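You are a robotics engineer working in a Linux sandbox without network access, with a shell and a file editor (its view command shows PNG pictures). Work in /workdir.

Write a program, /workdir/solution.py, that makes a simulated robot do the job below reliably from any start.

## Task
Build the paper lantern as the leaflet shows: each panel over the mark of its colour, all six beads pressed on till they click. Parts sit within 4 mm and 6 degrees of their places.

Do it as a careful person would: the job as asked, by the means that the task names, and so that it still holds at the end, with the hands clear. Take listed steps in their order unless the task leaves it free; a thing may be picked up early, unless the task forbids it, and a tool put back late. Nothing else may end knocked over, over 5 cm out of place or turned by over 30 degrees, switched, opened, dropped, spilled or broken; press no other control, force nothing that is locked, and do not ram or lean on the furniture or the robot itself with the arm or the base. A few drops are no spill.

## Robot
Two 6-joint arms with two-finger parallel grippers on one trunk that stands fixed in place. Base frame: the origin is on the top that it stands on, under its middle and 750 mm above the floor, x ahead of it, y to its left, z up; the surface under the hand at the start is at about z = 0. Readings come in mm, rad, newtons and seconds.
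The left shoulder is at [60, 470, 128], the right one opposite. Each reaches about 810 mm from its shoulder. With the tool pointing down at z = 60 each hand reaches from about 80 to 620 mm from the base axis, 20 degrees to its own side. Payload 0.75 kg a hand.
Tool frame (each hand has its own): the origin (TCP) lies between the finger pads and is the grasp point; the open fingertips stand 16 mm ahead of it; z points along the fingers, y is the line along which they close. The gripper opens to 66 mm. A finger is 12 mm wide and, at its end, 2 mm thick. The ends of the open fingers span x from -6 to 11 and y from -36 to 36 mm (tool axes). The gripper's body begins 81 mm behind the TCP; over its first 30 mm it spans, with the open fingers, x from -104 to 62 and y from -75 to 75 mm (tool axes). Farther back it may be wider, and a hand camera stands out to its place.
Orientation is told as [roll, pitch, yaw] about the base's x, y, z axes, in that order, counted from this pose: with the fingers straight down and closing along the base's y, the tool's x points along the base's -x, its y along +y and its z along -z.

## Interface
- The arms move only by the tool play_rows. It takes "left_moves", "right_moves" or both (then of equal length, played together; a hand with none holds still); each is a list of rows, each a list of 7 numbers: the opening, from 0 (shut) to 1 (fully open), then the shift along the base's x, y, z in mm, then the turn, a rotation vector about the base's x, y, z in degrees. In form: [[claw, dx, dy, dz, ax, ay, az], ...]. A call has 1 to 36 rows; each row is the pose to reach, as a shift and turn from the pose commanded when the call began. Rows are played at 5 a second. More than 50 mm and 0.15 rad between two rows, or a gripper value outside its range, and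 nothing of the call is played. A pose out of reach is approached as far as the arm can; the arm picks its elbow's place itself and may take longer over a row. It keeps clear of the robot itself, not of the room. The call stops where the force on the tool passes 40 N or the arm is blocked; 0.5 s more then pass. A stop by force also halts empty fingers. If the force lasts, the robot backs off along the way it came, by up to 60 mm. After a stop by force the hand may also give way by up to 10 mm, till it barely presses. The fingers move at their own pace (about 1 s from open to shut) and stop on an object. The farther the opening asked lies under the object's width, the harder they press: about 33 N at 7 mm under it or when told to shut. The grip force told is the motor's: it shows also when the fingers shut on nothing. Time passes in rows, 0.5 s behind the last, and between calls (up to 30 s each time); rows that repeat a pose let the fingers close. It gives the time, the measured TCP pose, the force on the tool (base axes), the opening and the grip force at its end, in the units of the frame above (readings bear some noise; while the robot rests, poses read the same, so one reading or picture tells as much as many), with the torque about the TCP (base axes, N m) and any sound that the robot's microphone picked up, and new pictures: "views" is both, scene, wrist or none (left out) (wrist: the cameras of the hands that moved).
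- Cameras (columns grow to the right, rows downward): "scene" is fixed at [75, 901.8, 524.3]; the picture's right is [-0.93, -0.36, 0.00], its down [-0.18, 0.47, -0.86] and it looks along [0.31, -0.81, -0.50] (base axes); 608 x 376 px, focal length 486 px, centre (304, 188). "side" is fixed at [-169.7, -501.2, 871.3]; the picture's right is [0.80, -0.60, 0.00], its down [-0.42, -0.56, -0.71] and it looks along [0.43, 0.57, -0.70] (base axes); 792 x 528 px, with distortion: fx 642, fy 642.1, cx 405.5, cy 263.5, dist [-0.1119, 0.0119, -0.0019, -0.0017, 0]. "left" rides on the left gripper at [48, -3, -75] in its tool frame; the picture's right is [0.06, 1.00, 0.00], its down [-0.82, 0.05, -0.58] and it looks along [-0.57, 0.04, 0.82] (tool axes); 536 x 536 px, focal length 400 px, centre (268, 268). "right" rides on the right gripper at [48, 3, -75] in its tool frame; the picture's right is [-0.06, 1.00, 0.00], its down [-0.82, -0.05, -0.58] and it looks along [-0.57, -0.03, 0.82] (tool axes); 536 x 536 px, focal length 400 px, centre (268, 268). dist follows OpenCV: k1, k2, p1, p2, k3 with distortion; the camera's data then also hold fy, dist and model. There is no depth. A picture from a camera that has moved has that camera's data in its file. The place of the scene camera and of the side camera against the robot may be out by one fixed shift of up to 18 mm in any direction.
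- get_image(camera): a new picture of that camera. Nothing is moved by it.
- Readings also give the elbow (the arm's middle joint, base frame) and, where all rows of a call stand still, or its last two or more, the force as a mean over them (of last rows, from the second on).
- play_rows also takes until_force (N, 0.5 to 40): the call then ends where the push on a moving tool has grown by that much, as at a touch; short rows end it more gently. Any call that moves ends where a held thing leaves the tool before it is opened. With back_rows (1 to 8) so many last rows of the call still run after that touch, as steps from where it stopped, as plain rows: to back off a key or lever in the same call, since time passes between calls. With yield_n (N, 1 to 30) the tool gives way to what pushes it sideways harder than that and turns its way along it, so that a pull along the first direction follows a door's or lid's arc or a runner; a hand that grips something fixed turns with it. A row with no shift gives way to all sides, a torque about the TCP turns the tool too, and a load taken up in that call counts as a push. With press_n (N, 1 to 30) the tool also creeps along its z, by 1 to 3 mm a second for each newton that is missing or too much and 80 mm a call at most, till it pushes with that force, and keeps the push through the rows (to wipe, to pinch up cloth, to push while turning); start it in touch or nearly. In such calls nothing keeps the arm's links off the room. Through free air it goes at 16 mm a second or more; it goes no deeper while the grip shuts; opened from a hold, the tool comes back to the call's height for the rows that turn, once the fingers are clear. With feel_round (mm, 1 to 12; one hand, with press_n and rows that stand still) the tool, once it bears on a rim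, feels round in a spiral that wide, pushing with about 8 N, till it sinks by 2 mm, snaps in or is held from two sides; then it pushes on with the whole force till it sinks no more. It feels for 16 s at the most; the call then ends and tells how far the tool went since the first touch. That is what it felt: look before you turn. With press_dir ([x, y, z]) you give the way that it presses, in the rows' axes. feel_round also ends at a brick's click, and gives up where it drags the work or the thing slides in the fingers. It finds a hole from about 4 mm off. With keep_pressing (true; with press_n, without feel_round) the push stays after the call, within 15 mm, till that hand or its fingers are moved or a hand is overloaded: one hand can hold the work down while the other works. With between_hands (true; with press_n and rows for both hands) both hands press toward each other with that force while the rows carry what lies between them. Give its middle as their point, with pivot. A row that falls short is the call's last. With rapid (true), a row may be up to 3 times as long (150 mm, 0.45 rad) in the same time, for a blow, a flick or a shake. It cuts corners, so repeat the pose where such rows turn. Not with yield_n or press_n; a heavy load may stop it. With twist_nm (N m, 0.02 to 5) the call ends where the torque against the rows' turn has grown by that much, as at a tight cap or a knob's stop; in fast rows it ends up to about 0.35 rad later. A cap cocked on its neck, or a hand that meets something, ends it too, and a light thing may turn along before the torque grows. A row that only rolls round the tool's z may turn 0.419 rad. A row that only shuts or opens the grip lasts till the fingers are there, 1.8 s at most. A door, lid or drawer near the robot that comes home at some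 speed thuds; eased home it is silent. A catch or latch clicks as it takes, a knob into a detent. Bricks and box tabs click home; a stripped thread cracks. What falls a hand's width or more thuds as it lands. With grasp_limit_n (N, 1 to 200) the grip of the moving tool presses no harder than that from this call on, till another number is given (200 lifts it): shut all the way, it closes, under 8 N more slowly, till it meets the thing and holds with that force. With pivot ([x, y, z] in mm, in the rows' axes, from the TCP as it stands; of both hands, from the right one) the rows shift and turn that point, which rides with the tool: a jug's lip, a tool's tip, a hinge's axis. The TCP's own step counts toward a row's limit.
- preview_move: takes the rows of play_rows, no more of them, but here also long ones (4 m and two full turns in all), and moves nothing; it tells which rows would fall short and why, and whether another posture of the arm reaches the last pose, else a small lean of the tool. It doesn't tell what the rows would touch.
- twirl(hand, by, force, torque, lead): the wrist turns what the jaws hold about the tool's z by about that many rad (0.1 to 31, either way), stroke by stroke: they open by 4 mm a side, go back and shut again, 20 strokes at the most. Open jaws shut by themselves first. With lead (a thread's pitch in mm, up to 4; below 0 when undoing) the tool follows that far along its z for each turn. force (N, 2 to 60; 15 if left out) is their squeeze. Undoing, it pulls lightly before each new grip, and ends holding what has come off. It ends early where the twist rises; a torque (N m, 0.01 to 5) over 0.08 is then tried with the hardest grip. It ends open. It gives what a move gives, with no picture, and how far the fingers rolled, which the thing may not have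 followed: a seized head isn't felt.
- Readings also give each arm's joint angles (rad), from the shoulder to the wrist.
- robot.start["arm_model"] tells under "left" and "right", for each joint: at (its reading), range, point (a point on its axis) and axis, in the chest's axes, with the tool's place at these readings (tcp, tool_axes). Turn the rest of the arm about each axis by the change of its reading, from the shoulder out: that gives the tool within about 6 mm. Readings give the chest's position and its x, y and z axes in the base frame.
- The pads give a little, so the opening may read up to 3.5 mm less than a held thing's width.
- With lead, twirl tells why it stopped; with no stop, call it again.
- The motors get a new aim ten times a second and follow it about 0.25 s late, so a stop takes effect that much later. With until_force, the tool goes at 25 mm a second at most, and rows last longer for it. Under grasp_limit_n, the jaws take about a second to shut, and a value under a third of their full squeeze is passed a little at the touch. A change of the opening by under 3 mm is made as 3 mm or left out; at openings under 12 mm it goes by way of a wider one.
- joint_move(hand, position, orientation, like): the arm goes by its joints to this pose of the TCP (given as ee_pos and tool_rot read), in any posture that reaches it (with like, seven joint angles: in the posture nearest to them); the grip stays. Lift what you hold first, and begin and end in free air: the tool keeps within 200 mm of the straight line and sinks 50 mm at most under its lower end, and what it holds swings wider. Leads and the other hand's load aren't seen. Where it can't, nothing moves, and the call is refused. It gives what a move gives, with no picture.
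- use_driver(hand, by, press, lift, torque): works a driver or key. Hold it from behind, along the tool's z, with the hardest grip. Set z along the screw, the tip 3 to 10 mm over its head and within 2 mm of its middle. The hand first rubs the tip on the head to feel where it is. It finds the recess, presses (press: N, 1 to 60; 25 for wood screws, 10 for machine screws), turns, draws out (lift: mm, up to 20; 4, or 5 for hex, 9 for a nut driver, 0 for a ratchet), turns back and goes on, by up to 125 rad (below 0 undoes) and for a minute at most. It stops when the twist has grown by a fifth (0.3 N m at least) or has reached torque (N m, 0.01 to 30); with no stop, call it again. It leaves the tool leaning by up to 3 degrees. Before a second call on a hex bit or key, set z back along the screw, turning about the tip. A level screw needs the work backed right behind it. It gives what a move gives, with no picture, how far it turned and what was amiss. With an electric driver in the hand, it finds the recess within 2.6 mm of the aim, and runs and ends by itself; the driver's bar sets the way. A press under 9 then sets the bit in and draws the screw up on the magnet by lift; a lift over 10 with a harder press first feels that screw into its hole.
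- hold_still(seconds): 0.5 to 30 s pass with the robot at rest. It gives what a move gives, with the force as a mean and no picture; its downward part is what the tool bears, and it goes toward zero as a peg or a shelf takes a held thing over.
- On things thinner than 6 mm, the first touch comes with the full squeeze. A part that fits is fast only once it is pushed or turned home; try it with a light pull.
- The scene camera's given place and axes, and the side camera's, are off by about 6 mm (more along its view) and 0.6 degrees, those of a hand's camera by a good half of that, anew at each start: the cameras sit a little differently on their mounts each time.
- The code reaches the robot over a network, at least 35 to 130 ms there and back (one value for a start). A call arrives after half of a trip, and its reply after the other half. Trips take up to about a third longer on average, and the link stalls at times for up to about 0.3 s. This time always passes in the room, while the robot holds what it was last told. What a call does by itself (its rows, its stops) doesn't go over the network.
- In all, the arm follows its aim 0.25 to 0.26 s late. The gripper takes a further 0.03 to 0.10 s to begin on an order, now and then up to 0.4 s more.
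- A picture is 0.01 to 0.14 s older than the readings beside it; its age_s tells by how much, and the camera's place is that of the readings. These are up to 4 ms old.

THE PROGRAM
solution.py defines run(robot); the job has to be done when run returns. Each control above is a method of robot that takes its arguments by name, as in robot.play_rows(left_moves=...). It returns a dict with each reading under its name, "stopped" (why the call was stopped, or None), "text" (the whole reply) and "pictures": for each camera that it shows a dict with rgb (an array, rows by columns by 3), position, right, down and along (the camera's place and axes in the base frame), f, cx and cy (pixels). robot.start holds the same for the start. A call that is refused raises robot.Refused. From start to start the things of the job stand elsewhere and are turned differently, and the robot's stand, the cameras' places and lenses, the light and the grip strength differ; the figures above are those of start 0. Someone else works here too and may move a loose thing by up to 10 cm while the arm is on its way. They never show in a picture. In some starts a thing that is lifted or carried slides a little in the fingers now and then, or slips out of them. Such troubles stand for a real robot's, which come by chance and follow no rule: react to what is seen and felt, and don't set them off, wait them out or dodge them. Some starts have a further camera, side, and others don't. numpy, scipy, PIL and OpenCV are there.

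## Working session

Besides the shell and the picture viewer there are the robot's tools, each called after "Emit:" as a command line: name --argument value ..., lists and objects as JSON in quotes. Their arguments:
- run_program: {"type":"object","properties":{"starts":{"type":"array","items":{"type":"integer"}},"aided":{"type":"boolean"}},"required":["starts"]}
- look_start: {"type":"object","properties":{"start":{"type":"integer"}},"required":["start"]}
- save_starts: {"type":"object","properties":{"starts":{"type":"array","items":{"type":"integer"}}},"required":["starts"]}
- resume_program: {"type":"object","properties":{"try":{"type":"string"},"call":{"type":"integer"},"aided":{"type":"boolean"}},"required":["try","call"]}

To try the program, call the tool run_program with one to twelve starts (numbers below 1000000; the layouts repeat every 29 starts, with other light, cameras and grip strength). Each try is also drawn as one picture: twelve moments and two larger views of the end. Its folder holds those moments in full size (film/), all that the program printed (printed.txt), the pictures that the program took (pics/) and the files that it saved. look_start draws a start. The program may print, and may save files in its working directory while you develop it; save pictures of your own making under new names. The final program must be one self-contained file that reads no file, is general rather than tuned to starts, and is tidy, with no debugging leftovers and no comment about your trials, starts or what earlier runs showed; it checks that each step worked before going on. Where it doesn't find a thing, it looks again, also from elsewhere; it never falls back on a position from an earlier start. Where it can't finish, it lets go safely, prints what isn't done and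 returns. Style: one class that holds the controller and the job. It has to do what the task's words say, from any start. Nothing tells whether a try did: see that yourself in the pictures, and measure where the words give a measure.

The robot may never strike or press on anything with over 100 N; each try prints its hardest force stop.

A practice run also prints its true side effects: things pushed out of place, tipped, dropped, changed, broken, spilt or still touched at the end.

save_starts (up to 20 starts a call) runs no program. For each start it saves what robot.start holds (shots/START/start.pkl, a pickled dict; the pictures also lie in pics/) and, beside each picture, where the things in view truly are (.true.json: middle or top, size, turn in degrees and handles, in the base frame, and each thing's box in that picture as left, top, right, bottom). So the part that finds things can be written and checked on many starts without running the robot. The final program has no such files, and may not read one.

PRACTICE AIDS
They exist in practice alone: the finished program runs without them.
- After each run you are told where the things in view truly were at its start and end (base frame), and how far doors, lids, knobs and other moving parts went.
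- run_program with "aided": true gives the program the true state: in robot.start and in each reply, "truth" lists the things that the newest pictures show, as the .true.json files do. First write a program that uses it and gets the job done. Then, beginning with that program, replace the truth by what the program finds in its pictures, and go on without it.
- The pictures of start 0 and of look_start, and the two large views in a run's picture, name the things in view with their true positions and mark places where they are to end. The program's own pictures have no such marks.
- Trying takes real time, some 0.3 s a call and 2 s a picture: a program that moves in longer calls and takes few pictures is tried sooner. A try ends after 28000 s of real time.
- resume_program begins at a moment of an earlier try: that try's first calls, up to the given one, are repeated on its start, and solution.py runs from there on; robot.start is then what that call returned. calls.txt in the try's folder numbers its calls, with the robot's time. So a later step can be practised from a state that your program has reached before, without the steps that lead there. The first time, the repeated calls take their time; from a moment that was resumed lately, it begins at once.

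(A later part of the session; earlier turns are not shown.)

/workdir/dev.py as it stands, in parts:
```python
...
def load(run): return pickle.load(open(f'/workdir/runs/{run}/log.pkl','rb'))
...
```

```bash
cd /workdir; cat src/b_vision.py
```

```text
# ---------------------------------------------------------------- edge models
# A model is an array with one row a point: place, outward normal, normal of its face, tint.

def edge_points(places, outward, face, tint):
    places = np.asarray(places, float)
    return np.hstack([places] + [np.broadcast_to(part, places.shape)
                                 for part in (outward, face, TINT[tint])])


def placed(model, frame):
    rot = frame[:3, :3].T
    return np.hstack([apply(frame, model[:, :3]), model[:, 3:6] @ rot, model[:, 6:9] @ rot,
                      model[:, 9:]])


def circle_edge(centre, radius, count, tint, outward=1, face=UP):
    spokes = np.array([level(a) for a in np.arange(count) * 2 * np.pi / count])
    return edge_points(centre + radius * spokes, outward * spokes, face, tint)


def box_edge(centre, along, across, corner, tint, spacing=5.0):
    """The outline of a rectangle with the two half sides given, leaving out its corners."""
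    face = unit(np.cross(along, across))
    sides = []
    for side, other in ((along, across), (across, along)):
        half = max(np.linalg.norm(side) - corner, 0.0)
        steps = np.linspace(-half, half, int(2 * half / spacing) + 2)[:, None] * unit(np.array(side))
        for sign in (1, -1):
            out = sign * np.array(other, float)
            sides.append(edge_points(centre + steps + out, unit(out), face, tint))
    return np.vstack(sides)


def hexagon_edge(height):
    rim = [(84.9, y, height) for y in np.linspace(-42, 42, 12)]
    return edge_points(rim, (1, 0, 0), UP, "any")


def outline(shape, eye, spacing=3.0, tint="any"):
    """The model of the outline that a shape shows to an eye."""
    ahead = unit(shape[0].mean(0) - eye)
    across = np.linalg.svd(ahead[None])[2][1:]

    def flat(points):
        return (1000 * (points - eye) @ across.T / ((points - eye) @ ahead)[:, None]).astype(np.float32)

    rims = [piece[cv2.convexHull(flat(piece), returnPoints=False)[:, 0]] for piece in shape]
    parts = []
    for k, rim in enumerate(rims):
        sides = np.roll(rim, -1, axis=0) - rim
        ends = np.cumsum(np.linalg.norm(np.cross(sides, unit(rim - eye)), axis=1) + 1e-9)
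        steps = np.arange(spacing / 2, ends[-1], spacing)
        side = np.searchsorted(ends, steps)
        share = 1 - (ends[side] - steps) / np.diff(np.r_[0, ends])[side]
        places = rim[side] + sides[side] * share[:, None]
        face = unit(eye - places)
        outward = unit(np.cross(sides[side], face))
        outward *= np.sign(((places - rim.mean(0)) * outward).sum(1))[:, None]
        shown = np.ones(len(places), bool)
        for other in rims[:k] + rims[k + 1:]:
            shown &= ~within(flat(other), flat(places + 0.5 * outward))
        parts.append(edge_points(places, outward, face, tint)[shown])
    return np.vstack(parts)


def within(polygon, points, margin=0.0):
    """Which points lie in a convex polygon, or within the margin of it."""
    sides = np.roll(polygon, -1, axis=0) - polygon
    inward = unit(sides[:, ::-1] * (1, -1))
    inward *= np.sign(((polygon.mean(0) - polygon) * inward).sum(1))[:, None]
    return (points @ inward.T - (polygon * inward).sum(1) >= -margin).all(1)


def post_model(eye):
    return outline(SHAPES["post"], eye, 1.5)


def bead_model(eye):
    return outline(SHAPES["bead"], eye, 1.0, "gold")


def candle_model(eye):
    return np.vstack([outline(SHAPES["candle"][:1], eye, 2.5), outline(SHAPES["candle"][1:], eye, 1.5, "gold")])


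def side_angle(side):
    return np.pi / 6 + side * np.pi / 3


def base_marks(colours):
    return np.vstack([placed(box_edge((53, 0, BASE_TOP), (8.15, 0, 0), (0, 22.2, 0), 5, colour),
                             yawed(side_angle(side))) for side, colour in enumerate(colours)])


def base_model(colours):
    parts = [base_marks(colours), circle_edge((0, 0, 39.6), 24.2, 36, "yellow")]
    for side, colour in enumerate(colours):
        wall = [box_edge((85.2, 0, 19.8), (0, 25.3, 0), (0, 0, 7.45), 3, colour),
                box_edge((72.3, 0, BASE_TOP), (5.55, 0, 0), (0, 31.25, 0), 4, "dark", 7),
                hexagon_edge(BASE_TOP)]
        parts.append(placed(np.vstack(wall), yawed(side_angle(side))))
        parts.append(circle_edge(POST_CIRCLE * level(side * np.pi / 3) + BASE_TOP * UP, 7.9, 16, "dark"))
    return np.vstack(parts)


def roof_circles():
    return np.vstack([circle_edge(ROOF_THICK * UP, 53.7, 48, "yellow"),
                      circle_edge(ROOF_THICK * UP, 45.7, 48, "yellow", -1)])


def roof_model():
    parts = [roof_circles()]
    for side in range(6):
        wall = [box_edge((SLOT_APOTHEM, 0, ROOF_THICK), (4.35, 0, 0), (0, 31.3, 0), 3, "dark", 5),
                hexagon_edge(ROOF_THICK)]
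        parts.append(placed(np.vstack(wall), yawed(side_angle(side))))
        parts.append(circle_edge(POST_CIRCLE * level(side * np.pi / 3) + ROOF_THICK * UP, 3.5, 8, "dark"))
    return np.vstack(parts)


# ---------------------------------------------------------------- pictures
# A view is a dict: rgb, soft (smoothed), cam (the camera's pose), f, middle (pixel), hand, q.

def project(view, points):
    local = apply(inverse(view["cam"]), points)
    return local[..., :2] / np.maximum(local[..., 2:], 1e-3) * view["f"] + view["middle"]


def sight(view, pixels):
    """Unit lines of sight through these pixels."""
    flat = (np.asarray(pixels, float) - view["middle"]) / view["f"]
    return unit(np.concatenate([flat, np.ones_like(flat[..., :1])], -1) @ view["cam"][:3, :3].T)


def on_level(view, pixels, height):
    rays, eye = sight(view, pixels), view["cam"][:3, 3]
    return eye + rays * (height - eye[2]) / np.minimum(rays[..., 2:], -1e-3)


def sample(image, pixels):
    pixels = pixels.astype(np.float32)
    return cv2.remap(image, pixels[..., 0], pixels[..., 1], cv2.INTER_LINEAR,
                     borderMode=cv2.BORDER_REPLICATE)


def in_sight(view, pixels):
    """Which pixels lie in the picture and clear of the fingers."""
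    return cv2.remap(view["free"], *np.atleast_2d(pixels[..., 0].astype(np.float32),
                                                  pixels[..., 1].astype(np.float32)),
                     cv2.INTER_NEAREST).reshape(pixels.shape[:-1]) > 0


def find_edges(view, model, reach):
    """Looks across each visible model point for its edge, up to reach pixels away.

    Gives the points that were looked for, the edges' normals in the picture, how far along these
    the edges lie, and which were found."""
    facing = (unit(view["cam"][:3, 3] - model[:, :3]) * model[:, 6:9]).sum(1) > 0.22
    model = model[facing & in_sight(view, project(view, model[:, :3]))]
    if not len(model):
        return np.zeros((0, 3)), np.zeros((0, 2)), np.zeros(0), np.zeros(0, bool)
    points, tint = model[:, :3], model[:, 9:]
    pixels = project(view, points)
    along = unit(project(view, points + 0.1 * np.cross(model[:, 6:9], model[:, 3:6])) - pixels)
    normal = along[:, ::-1] * (1, -1)
    normal *= np.sign(((project(view, points + 0.1 * model[:, 3:6]) - pixels) * normal).sum(1))[:, None]
    steps = np.arange(-reach - 1.5, reach + 1.6, 0.5)
    across = pixels[:, None] + steps[:, None] * normal[:, None]
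    profile = sum(sample(view["soft"], across + k * along[:, None]) for k in (-1, 0, 1)) / 3
    change = profile[:, :-2] - profile[:, 2:]
    slope = np.where(tint.any(1)[:, None], (change * tint[:, None]).sum(2),
                     0.6 * np.linalg.norm(change, axis=2))
    steps = steps[1:-1]
    best = (slope * np.exp(-0.5 * (steps / reach) ** 2))[:, 1:-1].argmax(1) + 1
    before, peak, after = (slope[np.arange(len(best)), best + k] for k in (-1, 0, 1))
    offset = steps[best] + 0.5 * np.clip(0.5 * (before - after)
                                         / np.minimum(before - 2 * peak + after, -1e-6), -1, 1)
    return points, normal, offset, (peak > 4) & (peak >= before) & (peak >= after)


def fit_pose(views, shape, frame, reaches, slack, hidden=None):
    """Fits a part's pose to the edges in the views, each of which may be a little off the others.

    slack says how far each of turn and shift may be from the pose given; hidden(view, points) marks
    covered points. Gives the pose, the share and the number of points that fit, and the information."""
    first, drifts = frame, np.zeros((len(views), 2))
    play = [0.5 * view["f"] / np.linalg.norm(view["cam"][:3, 3] - frame[:3, 3]) for view in views]
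    prior = np.diag(1 / np.square(np.r_[slack, np.repeat(play, 2) * (1 if len(views) > 1 else 1e-3)]))
    for reach in reaches:
        rows, offsets, looked = [], [], 0
        for k, view in enumerate(views):
            model = seen_from(view, shape, frame)
            if hidden:
                model = model[~hidden(view, model[:, :3])]
            points, normal, offset, found = find_edges({**view, "middle": view["middle"] + drifts[k]},
                                                       model, reach)
            looked += len(points)
            points, normal = points[found], normal[found]
            local = apply(inverse(view["cam"]), points)
            pull = np.c_[normal, -(normal * local[:, :2]).sum(1) / local[:, 2]] * view["f"] / local[:, 2:]
            pull = pull @ view["cam"][:3, :3].T
            rows.append(np.c_[np.cross(points - frame[:3, 3], pull), pull,
                              np.kron(np.eye(len(views))[k], normal)])
            offsets.append(offset[found])
        rows, offsets, step = np.vstack(rows), np.concatenate(offsets), np.zeros(len(prior))
        for scale in (reach, reach / 2, reach / 4, reach / 5, reach / 5):
            weight = 1 / (1 + ((offsets - rows @ step) / scale) ** 2) / max(1.0, reach / 2) ** 2
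            information = rows.T @ (rows * weight[:, None])
            step = np.linalg.solve(information + prior, rows.T @ (weight * offsets)
                                   - prior @ np.r_[gap(first, frame), drifts.ravel()])
        frame, drifts = nudged(frame, step[:6]), drifts + step[6:].reshape(-1, 2)
    good = np.exp(-np.square((offsets - rows @ step) / 0.9)).sum()
    return Record(frame=frame, share=good / max(looked, 1), good=good, information=information[:6, :6])


def edge_maps(view):
    """For eight directions, how surely an edge runs across that direction near each pixel."""
    if "edges" not in view:
        dx, dy = (cv2.Sobel(view["soft"], -1, *order, scale=1 / 8) for order in ((1, 0), (0, 1)))
        maps = []
        for x, y, _ in map(level, np.arange(8) * np.pi / 8):
            rise = np.linalg.norm(x * dx + y * dy, axis=2) - 2 * np.linalg.norm(y * dx - x * dy, axis=2)
            maps.append(cv2.dilate(np.clip(rise / 10, 0, 1).astype(np.float32), np.ones((3, 3))))
        view["edges"] = np.where(view["free"] > 0, np.array(maps), np.nan)
    return view["edges"]


def seen_from(view, shape, frame):
    """The model in its place; shape is a model, or gives one for an eye in the part's frame."""
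    return placed(shape(apply(inverse(frame), view["cam"][:3, 3])) if callable(shape) else shape, frame)


def match(views, shape, frame, shifts):
    """How well the views show a model's edges at each of these small shifts from a pose."""
    scores = []
    for view in views:
        model = seen_from(view, shape, frame)
        points = model[:, :3]
        along = project(view, points + 0.1 * np.cross(model[:, 6:9], model[:, 3:6])) - project(view, points)
        bins = np.round(np.arctan2(along[:, 0], -along[:, 1]) * 8 / np.pi).astype(int) % 8
        maps = edge_maps(view)
        pixels = np.clip(project(view, points + shifts[:, None]) + 0.5, 0, maps.shape[1] - 1).astype(int)
        found = maps[bins, pixels[..., 1], pixels[..., 0]]
        scores.append((np.nansum(found, 1), np.isfinite(found).sum(1), np.full(len(shifts), len(points))))
    total, seen, count = np.sum(scores, 0)
    return total / np.maximum(seen, 0.6 * count)


def scan(views, shape, frame, extent, step=2.0):
    """The poses within the (x, y) extent of a pose at which a shape matches, the best first."""
    tile = np.arange(-20, 20, step)
    tile = np.array([(x, y, 0) for x in tile for y in tile])
    found = []
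    for x, y in itertools.product(*(np.arange(-reach + 20, reach + 20, 40) for reach in extent)):
        middle = shifted(frame, (x, y, 0))
        scores = match(views, shape, middle, tile)
        for _ in range(2):
            best = scores.argmax()
            found.append((scores[best], shifted(middle, tile[best])))
            scores[np.linalg.norm(tile - tile[best], axis=1) < 14] = 0
    return sorted(found, key=lambda item: -item[0])


def colour_masks(view):
    hue, saturation, value = cv2.split(cv2.cvtColor(view["soft"] / 255, cv2.COLOR_RGB2HSV))
    return {"yellow": (hue > 42) & (hue < 75) & (saturation > 0.3) & (value > 0.55),
            "green": (hue > 100) & (hue < 175) & (saturation > 0.22) & (value > 0.3),
            "red": (np.abs(wrap(hue, 360)) < 16) & (saturation > 0.45) & (value > 0.55)}


def find_base(view):
    """Guesses at the base's pose and its marks' colours from patches of the marks' size."""
    patches = []
    for colour, mask in colour_masks(view).items():
        mask = cv2.morphologyEx(mask.astype(np.uint8), cv2.MORPH_OPEN, np.ones((3, 3)))
        for outline in cv2.findContours(mask, cv2.RETR_LIST, cv2.CHAIN_APPROX_NONE)[0]:
            flat = on_level(view, outline[:, 0], BASE_TOP)[:, :2].astype(np.float32)
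            centre, size, turn = cv2.minAreaRect(flat)
            if 30 < max(size) < 56 and 10 < min(size) < 24:
                patches.append((colour, np.array(centre), np.radians(turn + 90 * (size[0] > size[1]))))
    guesses = []
    for (_, centre, across), flip in itertools.product(patches, (0, np.pi)):
        marks = np.array([53 * level(across + flip + k * np.pi / 3)[:2] for k in range(6)])
        pairs = [(k, patch) for k in range(6) for patch in patches
                 if np.linalg.norm(centre - marks[0] + marks[k] - patch[1]) < 14]
        colours = {k % 3: patch[0] for k, patch in pairs}
        if len(set(colours.values())) == 2 and len(colours) == 2:
            colours[3 - sum(colours)] = ({"red", "yellow", "green"} - set(colours.values())).pop()
        if len(pairs) >= 3 and len(set(colours.values())) == 3:
            middle = np.mean([patch[1] - marks[k] for k, patch in pairs], 0)
            guesses.append((len(pairs), yawed(across + flip - np.pi / 6, (*middle, 0)),
                            [colours[k % 3] for k in range(6)]))
    return [guess[1:] for guess in sorted(guesses, key=lambda guess: -guess[0])[:3]]



def find_roof(view, middle, extent):
    """Guesses at the roof's pose: its circles give the place, its slots the turn."""
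    guesses = []
    for _, frame in scan([view], roof_circles()[::2], pose(None, middle), extent, 2.5)[:3]:
        turns = [frame @ yawed(angle) for angle in np.radians(np.arange(0, 60, 2))]
        guesses.append(max(turns, key=lambda turn: match([view], roof_model(), turn, np.zeros((1, 3)))[0]))
    return guesses


def likeness(view, kind):
    """How much each pixel has the gold of a bead or the white of the candle."""
    hue, saturation, value = cv2.split(cv2.cvtColor(view["soft"] / 255, cv2.COLOR_RGB2HSV))
    if kind == "bead":
        return (np.clip((saturation - 0.55) / 0.25, 0, 1) * np.clip((value - 0.2) / 0.2, 0, 1)
                * (np.abs(hue - 40) < 20)).astype(np.float32)
    return np.clip((0.3 - saturation) / 0.12, 0, 1) * np.clip((value - 0.55) / 0.3, 0, 1)


def spots(views, kind, middle, extent, radius, hidden):
    """Places level with middle that have the kind's colour over the radius and not around, the best first."""
    grid = np.stack(np.meshgrid(*(np.arange(-reach, reach, radius / 6) for reach in extent), [0]), -1)
    grid = grid[:, :, 0] + middle
    spread = np.hypot(*np.mgrid[-12:13, -12:13])
    scores = []
    for view in views:
        pixels = project(view, grid)
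        shown = in_sight(view, pixels)
        shown[shown] = ~hidden(view, grid[shown])
        shown, means = shown.astype(np.float32), []
        for ring in (spread < 5.5, (spread > 8.5) & (spread < 12)):
            total, weight = (cv2.filter2D(layer, -1, (ring / ring.sum()).astype(np.float32))
                             for layer in (sample(likeness(view, kind), pixels) * shown, shown))
            means.append(np.where(weight > 0.5, total / np.maximum(weight, 0.5), np.nan))
        scores.append(means[0] - means[1])
    score = np.nansum(scores, 0) / (np.isfinite(scores).sum(0) + 0.3)
    peaks = (score == cv2.dilate(score, np.ones((13, 13)))) & (score > 0.15)
    return sorted(zip(score[peaks], grid[peaks]), key=lambda spot: -spot[0])


def hole_evidence(views, frame):
    """From -1 to 1: whether a bead's hole is dark in the views that should show it."""
    votes = []
    for view in views:
        if unit(frame[:3, 3] - view["cam"][:3, 3]) @ frame[:3, 2] > 0.45:
            places = np.vstack([UP, circle_edge((0, 0, 0), 6, 12, "any")[:, :3]])
            red = sample(view["soft"], project(view, apply(frame, places))[None])[0, :, 0]
            votes.append(np.clip((0.55 - red[0] / np.median(red[1:])) / 0.15, -1, 1))
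    return np.mean(votes) if votes else 0.0


def meeting(views, kind, spot, radius):
    """Where the lines of sight to a patch of the kind's colour near the spot meet."""
    normal = np.diag([1e-3, 1e-3, 0.03])
    pull = normal @ spot
    for view in views:
        found = spots([view], kind, spot, (4 * radius, 4 * radius), radius, lambda _, grid: grid[:, 2] < 0)
        for _, place in [item for item in found if np.linalg.norm(item[1] - spot) < 1.7 * radius][:1]:
            ray = unit(place - view["cam"][:3, 3])
            across = np.eye(3) - np.outer(ray, ray)
            normal, pull = normal + across, pull + across @ place
    return np.linalg.solve(normal, pull)


def tipped_axes(*tilts):
    """Up, and for each (tilt, count) so many directions all round at that tilt."""
    return [UP] + [np.cos(tilt) * UP + np.sin(tilt) * level(k * 2 * np.pi / count)
                   for tilt, count in tilts for k in range(count)]
```

```bash
cd /workdir; cat src/c_control.py; cat src/z_tail.py; cat devrun.py; cat dev.py; cat build.py
```

```text
class LanternBuilder:
    """The controller and the job. A RuntimeError says that the step under way has failed."""

    def __init__(self, robot):
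        self.robot, self.reply = robot, robot.start
        chest = np.array(robot.start["chest position"], float)
        self.arms = []
        for name in ("left", "right"):
            model = robot.start["arm_model"][name]
            zero = np.array(model["at"])[JOINTS]
            self.arms.append(Record(
                name=name, zero=zero, q=zero, limits=np.array(model["range"])[JOINTS],
                axes=unit(np.array(model["axis"])[JOINTS]), points=np.array(model["point"])[JOINTS] + chest,
                home=pose(Rotation.from_matrix(np.transpose(model["tool_axes"])).as_matrix(),
                          model["tcp"] + chest),
                # What calibration finds: joint offsets and the stand's and the camera's true places.
                offsets=np.zeros(6), stand=np.eye(4), mount=np.eye(4), lens=None,
                # The command differs from the posture by a sag and by a lead within the dead band.
                command=zero, sag=np.zeros(6), lead=np.zeros(6),
                claw=1.0, opening=OPENING, held=None, hold=None))
        self.left, self.right = self.arms
        self.read(robot.start)
        self.parts = [self.new_part("foot", pose(None, self.shoulder(arm) * (1, 1, 0))) for arm in self.arms]
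        self.base, self.roof, self.colours = None, None, None
        self.sightings = []
        self.floors = dict.fromkeys(AREAS, 175.0)

    @staticmethod
    def new_part(kind, frame, colour=None):
        return Record(kind=kind, shape=SHAPES[kind], frame=frame, colour=colour, seat=None)

    # ------------------------------------------------------------ kinematics

    @staticmethod
    def chain(arm, q):
        """The tool's pose as the motors tell it, its Jacobian and the joints' places."""
        rot, shift = np.eye(3), np.zeros(3)
        axes, points = np.zeros((6, 3)), np.zeros((6, 3))
        for k, (axis, point, angle) in enumerate(zip(arm.axes, arm.points, q - arm.zero)):
            axes[k], points[k] = rot @ axis, rot @ point + shift
            rot = rot @ rotation(axis * angle)
            shift = points[k] - rot @ point
        frame = pose(rot, shift) @ arm.home
        return frame, np.vstack([axes.T, np.cross(axes, frame[:3, 3] - points).T]), points

    def solve(self, arm, target, q):
        """The joint angles near q that read as this pose, or None."""
        for _ in range(25):
            frame, jacobian, _ = self.chain(arm, q)
            error = gap(frame, target) * (200, 200, 200, 1, 1, 1)
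            if np.abs(error).max() < 0.01:
                return q
            jacobian[:3] *= 200
            step = np.linalg.solve(jacobian.T @ jacobian + 4 * np.eye(6), jacobian.T @ error)
            q = q + step * min(1.0, 0.5 / np.abs(step).max())
        return None

    def tool(self, arm, q=None):
        """Where the tool truly is."""
        return arm.stand @ self.chain(arm, (arm.q if q is None else q) + arm.offsets)[0]

    def camera(self, arm, q=None):
        return self.tool(arm, q) @ arm.lens @ arm.mount

    @staticmethod
    def shoulder(arm):
        return arm.points[1]

    def bearing(self, arm, pos):
        away = pos[:2] - self.shoulder(arm)[:2]
        return np.arctan2(away[1], away[0])

    def posture(self, arm, target, near=None, spare=1.0):
        """Joint angles that truly put the tool at the target, with some spare to all limits."""
        wrist = target[:3, 3] - 200 * target[:3, 2]
        if np.linalg.norm(wrist - self.shoulder(arm)) > 602 - 10 * spare:
            return None
        if near is None:
            near = np.array([self.bearing(arm, wrist) * arm.axes[0, 2], 0.0, 1.6, 0.0, 1.5, 0.0])
            near[5] = rotvec(inverse(self.chain(arm, near)[0]) @ target)[2]
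            near[5] *= np.sign(arm.axes[5] @ arm.home[:3, 2])
        q = self.solve(arm, inverse(arm.stand) @ target, near + arm.offsets)
        if q is None:
            return None
        q = q - arm.offsets
        q[5] = wrap(q[5])
        room = np.minimum(q - arm.limits[:, 0], arm.limits[:, 1] - q).min()
        return q if min(room, q[4] - 0.25, q[2] - 0.25) > 0.02 + 0.08 * spare else None

    def line(self, arm, target, start=None, step=12.0):
        """Postures along the straight way to the target, or None if it leaves the arm's reach."""
        q = arm.q if start is None else start
        first = self.tool(arm, q)
        way = gap(first, target)
        count = int(max(np.linalg.norm(way[3:]), np.linalg.norm(way[:3]) * 250) / step) + 1
        path = []
        for k in range(1, count + 1):
            before, q = q, self.posture(arm, nudged(first, way * k / count), q, spare=0.0)
            if q is None or np.abs(q - before).max() > 1.0:
                return None
            path.append(q)
        return path

    def swing(self, arm, start, end, step=34.0):
        """Postures along the straight way in joint space."""
        frames = [self.chain(arm, q)[0] for q in np.linspace(start, end, 6)]
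        speeds = np.array([gap(a, b) for a, b in zip(frames, frames[1:])]) * 5
        length = max(np.linalg.norm(speeds[:, 3:], axis=1).max(),
                     np.linalg.norm(speeds[:, :3], axis=1).max() * 320)
        return list(np.linspace(start, end, int(length / step) + 2)[1:])

    # ------------------------------------------------------------ keeping clear

    def balls(self, arm, q, opening=None, loaded=True):
        """Balls that fill the hand, what it holds and the forearm."""
        frame, _, joints = self.chain(arm, q + arm.offsets)
        balls = hand_balls(round(arm.opening if opening is None else opening))
        if loaded and arm.held:
            balls = np.vstack([balls, placed_balls(SKINS[arm.held.kind], arm.hold)])
        forearm = np.c_[np.linspace(joints[4], joints[2], 8), np.full(8, 30.0)]
        return placed_balls(np.vstack([placed_balls(balls, frame), forearm]), arm.stand)

    def room(self, arm, balls, ignore=(), floors=True):
        """The least distance from these balls to the table, the room, the parts and the other arm."""
        points, (x, y, z) = balls[:, :3], balls[:, :3].T
        free = np.minimum(z, np.maximum(520 - x, 0.7 * (z - 150 - np.maximum(x - 520, 0))))
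        free = np.minimum(free, np.maximum(y + 300, z - 120))
        for area, (low, high) in AREAS.items() if floors else ():
            free = np.minimum(free, np.maximum(np.maximum(low - y, y - high), z - self.floors[area]))
        low, high = points.min(0) - 200, points.max(0) + 200
        for part in self.parts:
            near = (low < part.frame[:3, 3]).all() and (part.frame[:3, 3] < high).all()
            if near and not any(part is other for other in (*ignore, self.left.held, self.right.held)):
                free = np.minimum(free, distance(part.shape, part.frame, points))
        other = self.right if arm is self.left else self.left
        theirs = self.balls(other, other.q, loaded=not any(other.held is part for part in ignore))
        theirs = theirs[((low + 100 < theirs[:, :3]) & (theirs[:, :3] < high - 100)).all(1)]
        if len(theirs):
            free = np.minimum(free, (cdist(points, theirs[:, :3]) - theirs[:, 3]).min(1))
        return (free - balls[:, 3]).min()

    def is_clear(self, arm, path, margin):
        return all(self.room(arm, self.balls(arm, q)) >= margin for q in path[len(path) // 2::-1] + path)

    def route(self, arm, target, least=8.0, margin=20.0):
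        """A clear way to the target: straight in joint space, or by raised ways off and on."""
        end = self.posture(arm, target)
        if end is None:
            return None
        margins = [min(margin, self.room(arm, self.balls(arm, q)) - 2) for q in (arm.q, end)]
        if margins[1] + 2 < least:
            return None
        stems = ({}, {})

        def stem(which, lift, pull):
            if (lift, pull) not in stems[which]:
                q = (arm.q, end)[which]
                frame, path = self.tool(arm, q), [q]
                inward = -level(self.bearing(arm, frame[:3, 3]))
                for shift in (UP * min(lift, 40), UP * lift + pull * inward):
                    more = self.line(arm, shifted(frame, shift), path[-1], step=26.0)
                    path = path + more if more and self.is_clear(arm, more, margins[which]) else None
                    if path is None:
                        break
                stems[which][lift, pull] = path
            return stems[which][lift, pull]

        ways = list(itertools.product((0, 40, 90, 150, 210), (0, 70, 140)))
        pairs = sorted(itertools.product(ways, ways), key=np.sum)
        for share in (1.0, 0.5):
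            for off, on in pairs:
                first, last = stem(0, *off), stem(1, *on)
                if first and last:
                    middle = self.swing(arm, first[-1], last[-1])
                    fine = self.swing(arm, first[-1], last[-1], 17.0)
                    if self.is_clear(arm, fine[1:-2], margin * share):
                        return [q for q, before in zip(first[1:] + middle + last[-2::-1],
                                                       first + middle + last[-2::-1])
                                if np.abs(q - before).max() > 1e-4] or [end]
        return None

    # ------------------------------------------------------------ motion

    def read(self, reply):
        self.reply = reply
        for arm in self.arms:
            rot = Rotation.from_euler("xyz", reply[arm.name + "_tool_rot"]).as_matrix()
            frame = pose(rot @ np.diag([-1.0, 1.0, -1.0]), reply[arm.name + "_ee_pos"])
            angles = np.array(reply[arm.name + "_joint angles"])[JOINTS]
            q = self.solve(arm, frame, angles)
            arm.q, arm.opening = angles if q is None else q, reply[arm.name + "_opening"]
            if arm.held:
                arm.held.frame = self.tool(arm) @ arm.hold

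    def send(self, arm, commands, **options):
        """Plays joint commands as rows; False if the robot stopped them."""
        for k in range(0, len(commands), 36):
            first, batch = self.chain(arm, arm.command)[0], commands[k:k + 36]
            steps = [gap(first, self.chain(arm, q)[0]) for q in batch]
            rows = [[arm.claw, *step[3:].tolist(), *np.degrees(step[:3]).tolist()] for step in steps]
            self.read(self.robot.play_rows(**{arm.name + "_moves": rows}, **options))
            arm.command = batch[-1]
            if self.reply["stopped"]:
                arm.command, arm.lead = arm.q + arm.sag, np.zeros(6)
                return False
        return True

    def follow(self, arm, path, touching=False, **options):
        """Takes the arm through these postures, leading each joint by its dead band."""
        before, commands = arm.q, []
        for q in path:
            arm.lead = np.clip(arm.lead + 6 * (q - before), -BAND, BAND)
            commands.append(q + arm.sag + arm.lead)
            before = q
        commands = self.swing(arm, arm.command, commands[0], 42.0) + commands[1:] + commands[-1:]
        done = self.send(arm, commands, **options)
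        if done and not touching:
            self.take_up_slack(arm)
        return done

    @staticmethod
    def take_up_slack(arm):
        arm.lead = np.clip(arm.command - arm.q - arm.sag, -BAND, BAND)
        arm.sag = arm.command - arm.q - arm.lead

    def go(self, arm, target):
        path = self.route(arm, target)
        if path is None:
            raise RuntimeError("no clear way")
        if not self.follow(arm, path):
            raise RuntimeError(f"stopped on the way: {self.reply['stopped']}")

    def slide(self, arm, target, step=12.0, **options):
        """Moves straight to the target."""
        path = self.line(arm, target, step=step)
        if path is None:
            raise RuntimeError("out of reach")
        return self.follow(arm, path, **options)

    def settle(self, arm, target, way, point=(0, 0, 0), within=0.6, tries=7):
        """Comes to the target along the way, again and again till the tool's point is on that line."""
        goal = self.posture(arm, target, arm.q, spare=0.0)
        back = self.posture(arm, shifted(target, -12 * way), arm.q, spare=0.0)
        if goal is None or back is None:
            raise RuntimeError("out of reach")
        back = back - goal
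        back = np.where(back < 0, -1, 1) * np.maximum(np.abs(back), 2.5 * BAND)
        command = goal + arm.sag - np.sign(back) * BAND
        for attempt in range(tries):
            self.send(arm, self.swing(arm, arm.command, command + back)
                      + [command + back * share for share in (1, 0.5, 0, 0)])
            error = apply(self.tool(arm), point) - apply(target, point)
            turn = np.linalg.norm(gap(self.tool(arm), target)[:3])
            miss = max(np.linalg.norm(np.cross(error, way)), abs(error @ way) / 3, 50 * turn)
            if miss < within * (1 + 0.12 * attempt):
                break
            command = command + (0.6 if attempt else 0.9) * np.clip(goal - arm.q, -0.03, 0.03)
        arm.lead = -np.sign(back) * BAND
        arm.sag = arm.command - arm.q - arm.lead
        return miss

    def grip(self, arm, width, **options):
        """Sets the fingers to this width and gives the opening that they came to."""
        arm.claw = float(np.clip(width / OPENING, 0, 1))
        self.send(arm, [arm.command] * 3, **options)
        return arm.opening

    # ------------------------------------------------------------ looking

    def look(self, arm):
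        picture = self.robot.get_image(camera=arm.name)["pictures"][arm.name]
        axes = np.c_[picture["right"], picture["down"], picture["along"]]
        frame = pose(Rotation.from_matrix(axes).as_matrix(), picture["position"])
        if arm.lens is None:
            arm.lens = inverse(self.chain(arm, arm.q)[0]) @ frame
        q = self.solve(arm, frame @ inverse(arm.lens), arm.q)
        if q is not None:
            arm.q = q
        view = {"arm": arm, "q": arm.q, "cam": self.camera(arm), "f": picture["f"],
                "middle": np.array([picture["cx"], picture["cy"]]) - 0.5,
                "soft": cv2.GaussianBlur(np.asarray(picture["rgb"], np.float32), (0, 0), 0.7)}
        view["free"] = np.zeros(view["soft"].shape[:2], np.uint8)
        view["free"][3:-3, 3:-3] = 1
        for side in (1, -1):
            finger = apply(self.tool(arm), (FINGER + (0, arm.opening / 2, 0)) * (1, side, 1))
            cv2.fillConvexPoly(view["free"], cv2.convexHull(project(view, finger).astype(np.int32)), 0)
        return view

    @staticmethod
    def viewpoint(arm, target, distance, heading, slant, roll=0.0, rise=0.12):
        """The tool's pose from which the camera sees the target slant rad off the vertical."""
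        ray = unit(arm.lens[:3, 2] - rise * arm.lens[:3, 1])
        frame = tool_pose((0, 0, 0), heading, slant - np.arccos(ray[2]))
        frame[:3, :3] = rotation(frame[:3, :3] @ ray * roll) @ frame[:3, :3]
        return shifted(frame, target - apply(frame, arm.lens[:3, 3] + ray * distance))

    def look_at(self, arm, target, distance, turn, slant, roll=0.0, rise=0.12):
        """A view of the target from about there (degrees; turn counts from the arm's bearing), or None."""
        target = np.asarray(target, float)
        heading = self.bearing(arm, target)
        for further, share, flatter in itertools.product((1, 1.25, 1.6, 0.8), (1, 0.5, 0), (0, 15, -15, 30, 45)):
            path = self.route(arm, self.viewpoint(arm, target, distance * further,
                                                  heading + np.radians(turn * share),
                                                  np.radians(slant + flatter), np.radians(roll), rise), 16.0)
            if path is not None:
                if not self.follow(arm, path + path[-1:]):
                    raise RuntimeError(f"stopped on the way: {self.reply['stopped']}")
                return self.look(arm)
        return None

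    def hidden(self, view, points, but=None):
        """Which points the known parts hide in this view."""
        eye, hidden = view["cam"][:3, 3], np.zeros(len(points), bool)
        rays = unit(points - eye)
        for part in self.parts:
            centre, reach = BOUNDS[part.kind]
            near = np.linalg.norm(np.cross(apply(part.frame, centre) - eye, rays), axis=1) < reach
            if part is not but and near.any():
                hidden[near] |= covered(part.kind, part.frame, eye, points[near])
        return hidden

    def fit(self, part, views, frame=None, reaches=(7, 4, 2), slack=(0.02, 0.02, 0.001, 9, 9, 3), model=None):
        """Fits a part's pose to views, leaving out what other parts hide."""
        frame = part.frame if frame is None else frame
        if model is None:
            model = functools.partial(outline, part.shape, spacing=SPACING[part.kind])
        return fit_pose(views, model, frame, reaches, slack, functools.partial(self.hidden, but=part))

    # ------------------------------------------------------------ calibration

    def calibrate(self):
        """Fits joint offsets, stands, camera mounts and the parts' poses to all sightings."""
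        spread = np.r_[np.radians([0.4, 0.5, 0.5, 3, 3, 0.3]), np.radians([0.3, 0.3, 0.1]), 1, 1, 2,
                       np.radians([0.4, 0.4, 0.4]), 4, 4, 4]
        prior = 1 / np.r_[spread, spread, 1e-5, 1e-5, 1, 99, 99, 1e-3, 0.05, 0.05, 1, 99, 99, 20] ** 2
        for _ in range(4):
            state = [np.r_[arm.offsets, gap(np.eye(4), arm.stand), gap(np.eye(4), arm.mount)]
                     for arm in self.arms]
            normal, pull = np.diag(prior), -prior * np.r_[state[0], state[1], np.zeros(12)]
            for arm, q, part, seen, covariance in self.sightings:
                camera = self.camera(arm, q)
                measured = camera @ seen
                spin = np.kron(np.eye(2), camera[:3, :3])
                tool, jacobian, _ = self.chain(arm, q + arm.offsets)
                rows = np.zeros((6, 48))
                first, place = 0 if arm is self.left else 18, measured[:3, 3]
                rows[:, first:first + 18] = np.hstack([lever(place, tool[:3, 3]) @ jacobian,
                                                       lever(place, np.zeros(3)),
                                                       lever(place, camera[:3, 3]) @ spin])
                first = 36 if part is self.base else 42
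                rows[:, first:first + 6] = -np.eye(6)
                error = gap(measured, part.frame)
                weight = np.linalg.inv(spin @ covariance @ spin.T + np.diag([1e-6] * 3 + [0.12] * 3))
                weight /= 1 + error @ weight @ error / 40
                normal += rows.T @ weight @ rows
                pull += rows.T @ weight @ error
            step = np.linalg.solve(normal, pull)
            for arm, change in zip(self.arms, step[:36].reshape(2, 18)):
                arm.offsets = arm.offsets + change[:6]
                arm.stand = nudged(arm.stand, change[6:12])
                arm.mount = nudged(arm.mount, change[12:])
            for part, change in zip((self.base, self.roof), step[36:].reshape(2, 6)):
                if part:
                    part.frame = nudged(part.frame, change)

    def add_sighting(self, view, part, frame, information):
        spin = np.kron(np.eye(2), view["cam"][:3, :3])
        covariance = spin.T @ np.linalg.inv(information + 1e-6 * np.eye(6)) @ spin
        self.sightings.append((view["arm"], view["q"], part, inverse(view["cam"]) @ frame, covariance))
        self.calibrate()

    def sight_base(self, view):
        """The base's pose in this view with the fit's information, or None."""
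        guesses = [(self.base.frame, self.colours)] if self.base else []
        for frame, colours in itertools.chain(guesses, find_base(view)):
            frame = self.fit(self.base, [view], frame, (10, 6, 4), LOOSE, base_marks(colours))[0]
            frame, share, count, information = self.fit(self.base, [view], frame, (3, 2), LOOSE,
                                                        base_model(colours))
            if share > 0.55 and count > 120:
                if not self.base:
                    self.base = self.new_part("base", yawed(yaw_of(frame), frame[:3, 3] * (1, 1, 0)))
                    self.colours = colours
                    self.parts.append(self.base)
                turns = [frame @ yawed(k * np.pi / 3) for k in range(6) if colours[k] == self.colours[0]]
                return min(turns, key=lambda turn: abs(gap(turn, self.base.frame)[2])), information
        return None

    def sight_roof(self, view, guesses):
        for frame in guesses:
            frame = self.fit(self.roof, [view], frame, (10, 6, 4), LOOSE, roof_model()[96:])[0]
            frame, share, count, information = self.fit(self.roof, [view], frame, (3, 2), LOOSE, roof_model())
            if share > 0.55 and count > 120:
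                if not self.roof:
                    self.roof = self.new_part("roof", frame)
                    self.parts.append(self.roof)
                turns = [frame @ yawed(k * np.pi / 3) for k in range(6)]
                return min(turns, key=lambda turn: abs(gap(turn, self.roof.frame)[2])), information
        return None


def run(robot):
    LanternBuilder(robot).build()
"""dev wrapper: logging + checkpoints"""
import pickle, numpy as np, time, traceback, shutil
import lantern
from lantern import *
np.set_printoptions(suppress=True,linewidth=170,precision=2)
class Spy:
    def __init__(s,r): s._r=r; s.start=r.start; s.Refused=r.Refused; s.calls=0; s.truth=r.start.get('truth'); s.events=[]
    def __getattr__(s,n):
        f=getattr(s._r,n)
        def g(**k):
            s.calls+=1; o=f(**k)
            if o.get('truth'): s.truth=o['truth']
            extra=[l for l in o['text'].split('\n') if not l.startswith(('left_','right_','time','chest','taken','pictures')) and 'joints allow' not in l]
            if o.get('stopped') or extra: s.events.append((s.calls,o.get('stopped'),extra)); s.say('EVT',s.calls,o.get('time'),o.get('stopped'),extra)
            return o
        return g
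    def say(s,*a):
        with open('dbg.txt','a') as f: print(*a,file=f)
class Dev(LanternBuilder):
    def __init__(s,robot,state=None):
        shutil.copy('/workdir/lantern.py','lantern_used.py')
        r=Spy(robot); s.views=[]
        if state is None and robot.start['time']>0:
            import glob,os
            for f in sorted(glob.glob('/workdir/runs/*/*.pkl'),reverse=True):
                if os.path.basename(f) in('views.pkl','log.pkl') or f<'/workdir/runs/014': continue
                d=pickle.load(open(f,'rb'))['reply']
                if abs(d['time']-robot.start['time'])<1.2 and np.allclose(d['left_ee_pos'],robot.start['left_ee_pos'],atol=2.5) and np.allclose(d['right_ee_pos'],robot.start['right_ee_pos'],atol=2.5): state=f[14:]; break
            assert state,'no checkpoint'
        if state is None: super().__init__(r)
        else:
            s.__dict__.update(pickle.load(open('/workdir/runs/'+state,'rb'))); s.robot=r; r.calls=s.calls0; s.views=[]; s.read(robot.start)
            for p in s.parts: p.shape=SHAPES[p.kind]
    def note(s,*a): s.robot.say(f"[{s.robot.calls} t{s.reply['time']:.0f} v{len(s.views)}]",*[np.round(x,2) if isinstance(x,(float,np.ndarray,np.floating)) else x for x in a])
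    def look(s,arm):
        v=super().look(arm); w=dict(v); w['arm']=None; w['hand']=arm.name; w['soft']=np.clip(v['soft']+.5,0,255).astype('u1'); w['truth']=s.robot.truth; w['call']=s.robot.calls; w['tool']=s.tool(arm); w['opening']=arm.opening; w['parts']=[(p.kind,p.frame) for p in s.parts]; w['held']=[(a.held.kind,s.tool(a)@a.hold) for a in s.arms if a.held]; s.views.append(w); v['n']=len(s.views)-1; return v
    def truth(s,name): return [t for t in s.robot.truth or [] if name in t['name']]
    def mark(s,name):
        s.calls0=s.robot.calls; s.note('CHECKPOINT',name)
        pickle.dump({k:v for k,v in s.__dict__.items() if k not in('robot','views')},open(name+'.pkl','wb'))
    def finish(s):
        s.mark('end'); pickle.dump(s.views,open('views.pkl','wb'))
def main(robot,f,state=None):
    b=Dev(robot,state)
    try: f(b)
    except Exception: tb=traceback.format_exc(); print(tb[-700:]); b.note(tb)
    finally: b.finish()
import cv2, numpy as np, pickle
from scipy.spatial.transform import Rotation as Rot
R0=np.diag([-1.,1,-1])
def RR(rpy): return Rot.from_euler('xyz',rpy).as_matrix()@R0
def load(run): return pickle.load(open(f'/workdir/runs/{run}/log.pkl','rb'))
def shots(L):
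    out=[]; last=None
    for n,h,o in L:
        if n in('move','start'): last=o
        else: out.append((n,h,o['pictures'][h],last))
    return out
def sheet(ims,name,cols=3,scale=1):
    ims=[cv2.cvtColor(np.ascontiguousarray(i),cv2.COLOR_RGB2BGR) for i in ims]
    H=max(i.shape[0] for i in ims); W=max(i.shape[1] for i in ims)
    ims=[cv2.copyMakeBorder(i,0,H-i.shape[0],0,W-i.shape[1],0) for i in ims]
    while len(ims)%cols: ims.append(np.zeros_like(ims[0]))
    im=np.vstack([np.hstack(ims[i:i+cols]) for i in range(0,len(ims),cols)])
    if scale!=1: im=cv2.resize(im,None,fx=scale,fy=scale,interpolation=cv2.INTER_AREA if scale<1 else cv2.INTER_CUBIC)
    cv2.imwrite(f'/workdir/v/{name}.png',im)
import sys; sys.path.insert(0,'/workdir')
np.set_printoptions(suppress=True,linewidth=170,precision=2)
def views(run):
    V=pickle.load(open(f'/workdir/runs/{run}/views.pkl','rb'))
    for v in V: v['rgb']=v['soft']; v['soft']=v['soft'].astype('f4')
    return V
def state(run,name='end'):
    import lantern
    b=object.__new__(lantern.LanternBuilder); b.__dict__.update(pickle.load(open(f'/workdir/runs/{run}/{name}.pkl','rb'))); b.note=lambda *a:print(*a); return b
def draw(v,P,k=1,col=(0,255,255),im=None):
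    import lantern
    if im is None: im=cv2.resize(v['rgb'],None,fx=k,fy=k,interpolation=cv2.INTER_CUBIC)
    for u in lantern.project(v,np.asarray(P)[:,:3]):
        if np.abs(u).max()<2000: cv2.circle(im,tuple(((u+.5)*k-.5).round().astype(int).tolist()),1 if k>1 else 0,col,-1)
    return im
def rectify(v,origin,ex,ey,xr,yr,k=8,grid=5):
    import lantern
    xs=np.arange(xr[0],xr[1],1/k); ys=np.arange(yr[1],yr[0],-1/k)
    P=np.array(origin)+xs[None,:,None]*np.array(ex)+ys[:,None,None]*np.array(ey)
    u=lantern.project(v,P).astype('f4'); im=cv2.remap(v['rgb'],u[...,0],u[...,1],cv2.INTER_CUBIC)
    if grid:
        for x in range(int(np.ceil(xr[0]/grid))*grid,int(xr[1]),grid):
            for y in range(int(np.ceil(yr[0]/grid))*grid,int(yr[1]),grid):
                cv2.circle(im,(int((x-xr[0])*k),int((yr[1]-y)*k)),1 if (x%(2*grid) or y%(2*grid)) else 2,(0,0,255),-1)
        for y in range(int(np.ceil(yr[0]/grid/2))*grid*2,int(yr[1]),grid*2): cv2.putText(im,str(y),(0,int((yr[1]-y)*k)),0,.4,(0,255,255))
        for x in range(int(np.ceil(xr[0]/grid/2))*grid*2,int(xr[1]),grid*2): cv2.putText(im,str(x),(int((x-xr[0])*k),10),0,.4,(0,255,255))
    return im
def tri(*obs):
    import lantern
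    rs=[(v['cam'][:3,3],lantern.sight(v,u)) for v,u in obs]
    return np.linalg.solve(sum(np.eye(3)-np.outer(r,r) for p,r in rs),sum((np.eye(3)-np.outer(r,r))@p for p,r in rs))
import glob
open('/workdir/lantern.py','w').write(''.join(open(f).read() for f in sorted(glob.glob('/workdir/src/*.py'))))
```

View /workdir/start0/pics/000_side.png

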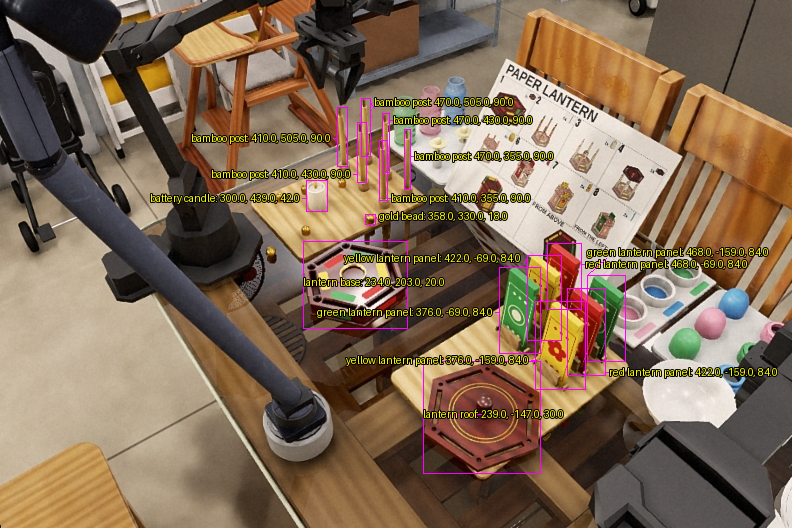

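```bash
cd /workdir; cat solution.py; ls runs; ls v | tail -40; python3 -c "
import json
for t in json.load(open('shots/8/pics/000_scene.true.json' if __import__('os').path.exists('shots/8/pics/000_scene.true.json') else __import__('glob').glob('shots/8/pics/*true.json')[0])): print(t)
" | cut -c1-260
```

```text
import sys; sys.path.insert(0,'/workdir')
from devrun import *
def job(b):
    L,R=b.left,b.right
    b.floors['left']=100
    b.go(L,tool_pose((300,470,220),0))
    rng=np.random.default_rng(0); out=[]; b.robot.say=lambda *a:None
    while len(out)<260:
        a=rng.uniform(-1,.8); r=rng.uniform(100,200)
        T=tool_pose(b.shoulder(L)*(1,1,0)+r*level(a)+UP*rng.choice([18,25,70]),a+rng.uniform(-2.6,2.6),rng.choice([0,0,-.3,.3,.75,-.6]))
        q=b.posture(L,T,spare=.3)
        if q is None: continue
        B=b.balls(L,q,28); d=b.room(L,B,floors=False)
        if not -12<d<40: continue
        first=b.chain(L,L.command)[0]; P=b.swing(L,L.command,q,150)
        rows=[[.42,*g[3:].tolist(),*np.degrees(g[:3]).tolist()] for g in (gap(first,b.chain(L,x)[0]) for x in P)]
        o=b.robot._r.preview_move(left_moves=rows); b.robot.calls+=1
        out.append((q,d,o['text'],len(rows),{k:v for k,v in o.items() if k not in('text','pictures')}))
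    pickle.dump(out,open('log.pkl','wb'))
def run(robot): main(robot,job)
003_start1
004_start0
005_start0
005_start12
005_start29
006_start0
006_start12
007_start12
008_start0
009_start0
010_start3
011_start0
012_start0
013_start0
014_start12
014_start17
014_start20
014_start25
014_start4
014_start8
015_start8
016_start17
017_start20
018_start8
019_start8
a.png
b.png
s1.png
scene_a.png
scene_b.png
scene_c.png
time_s
things
```

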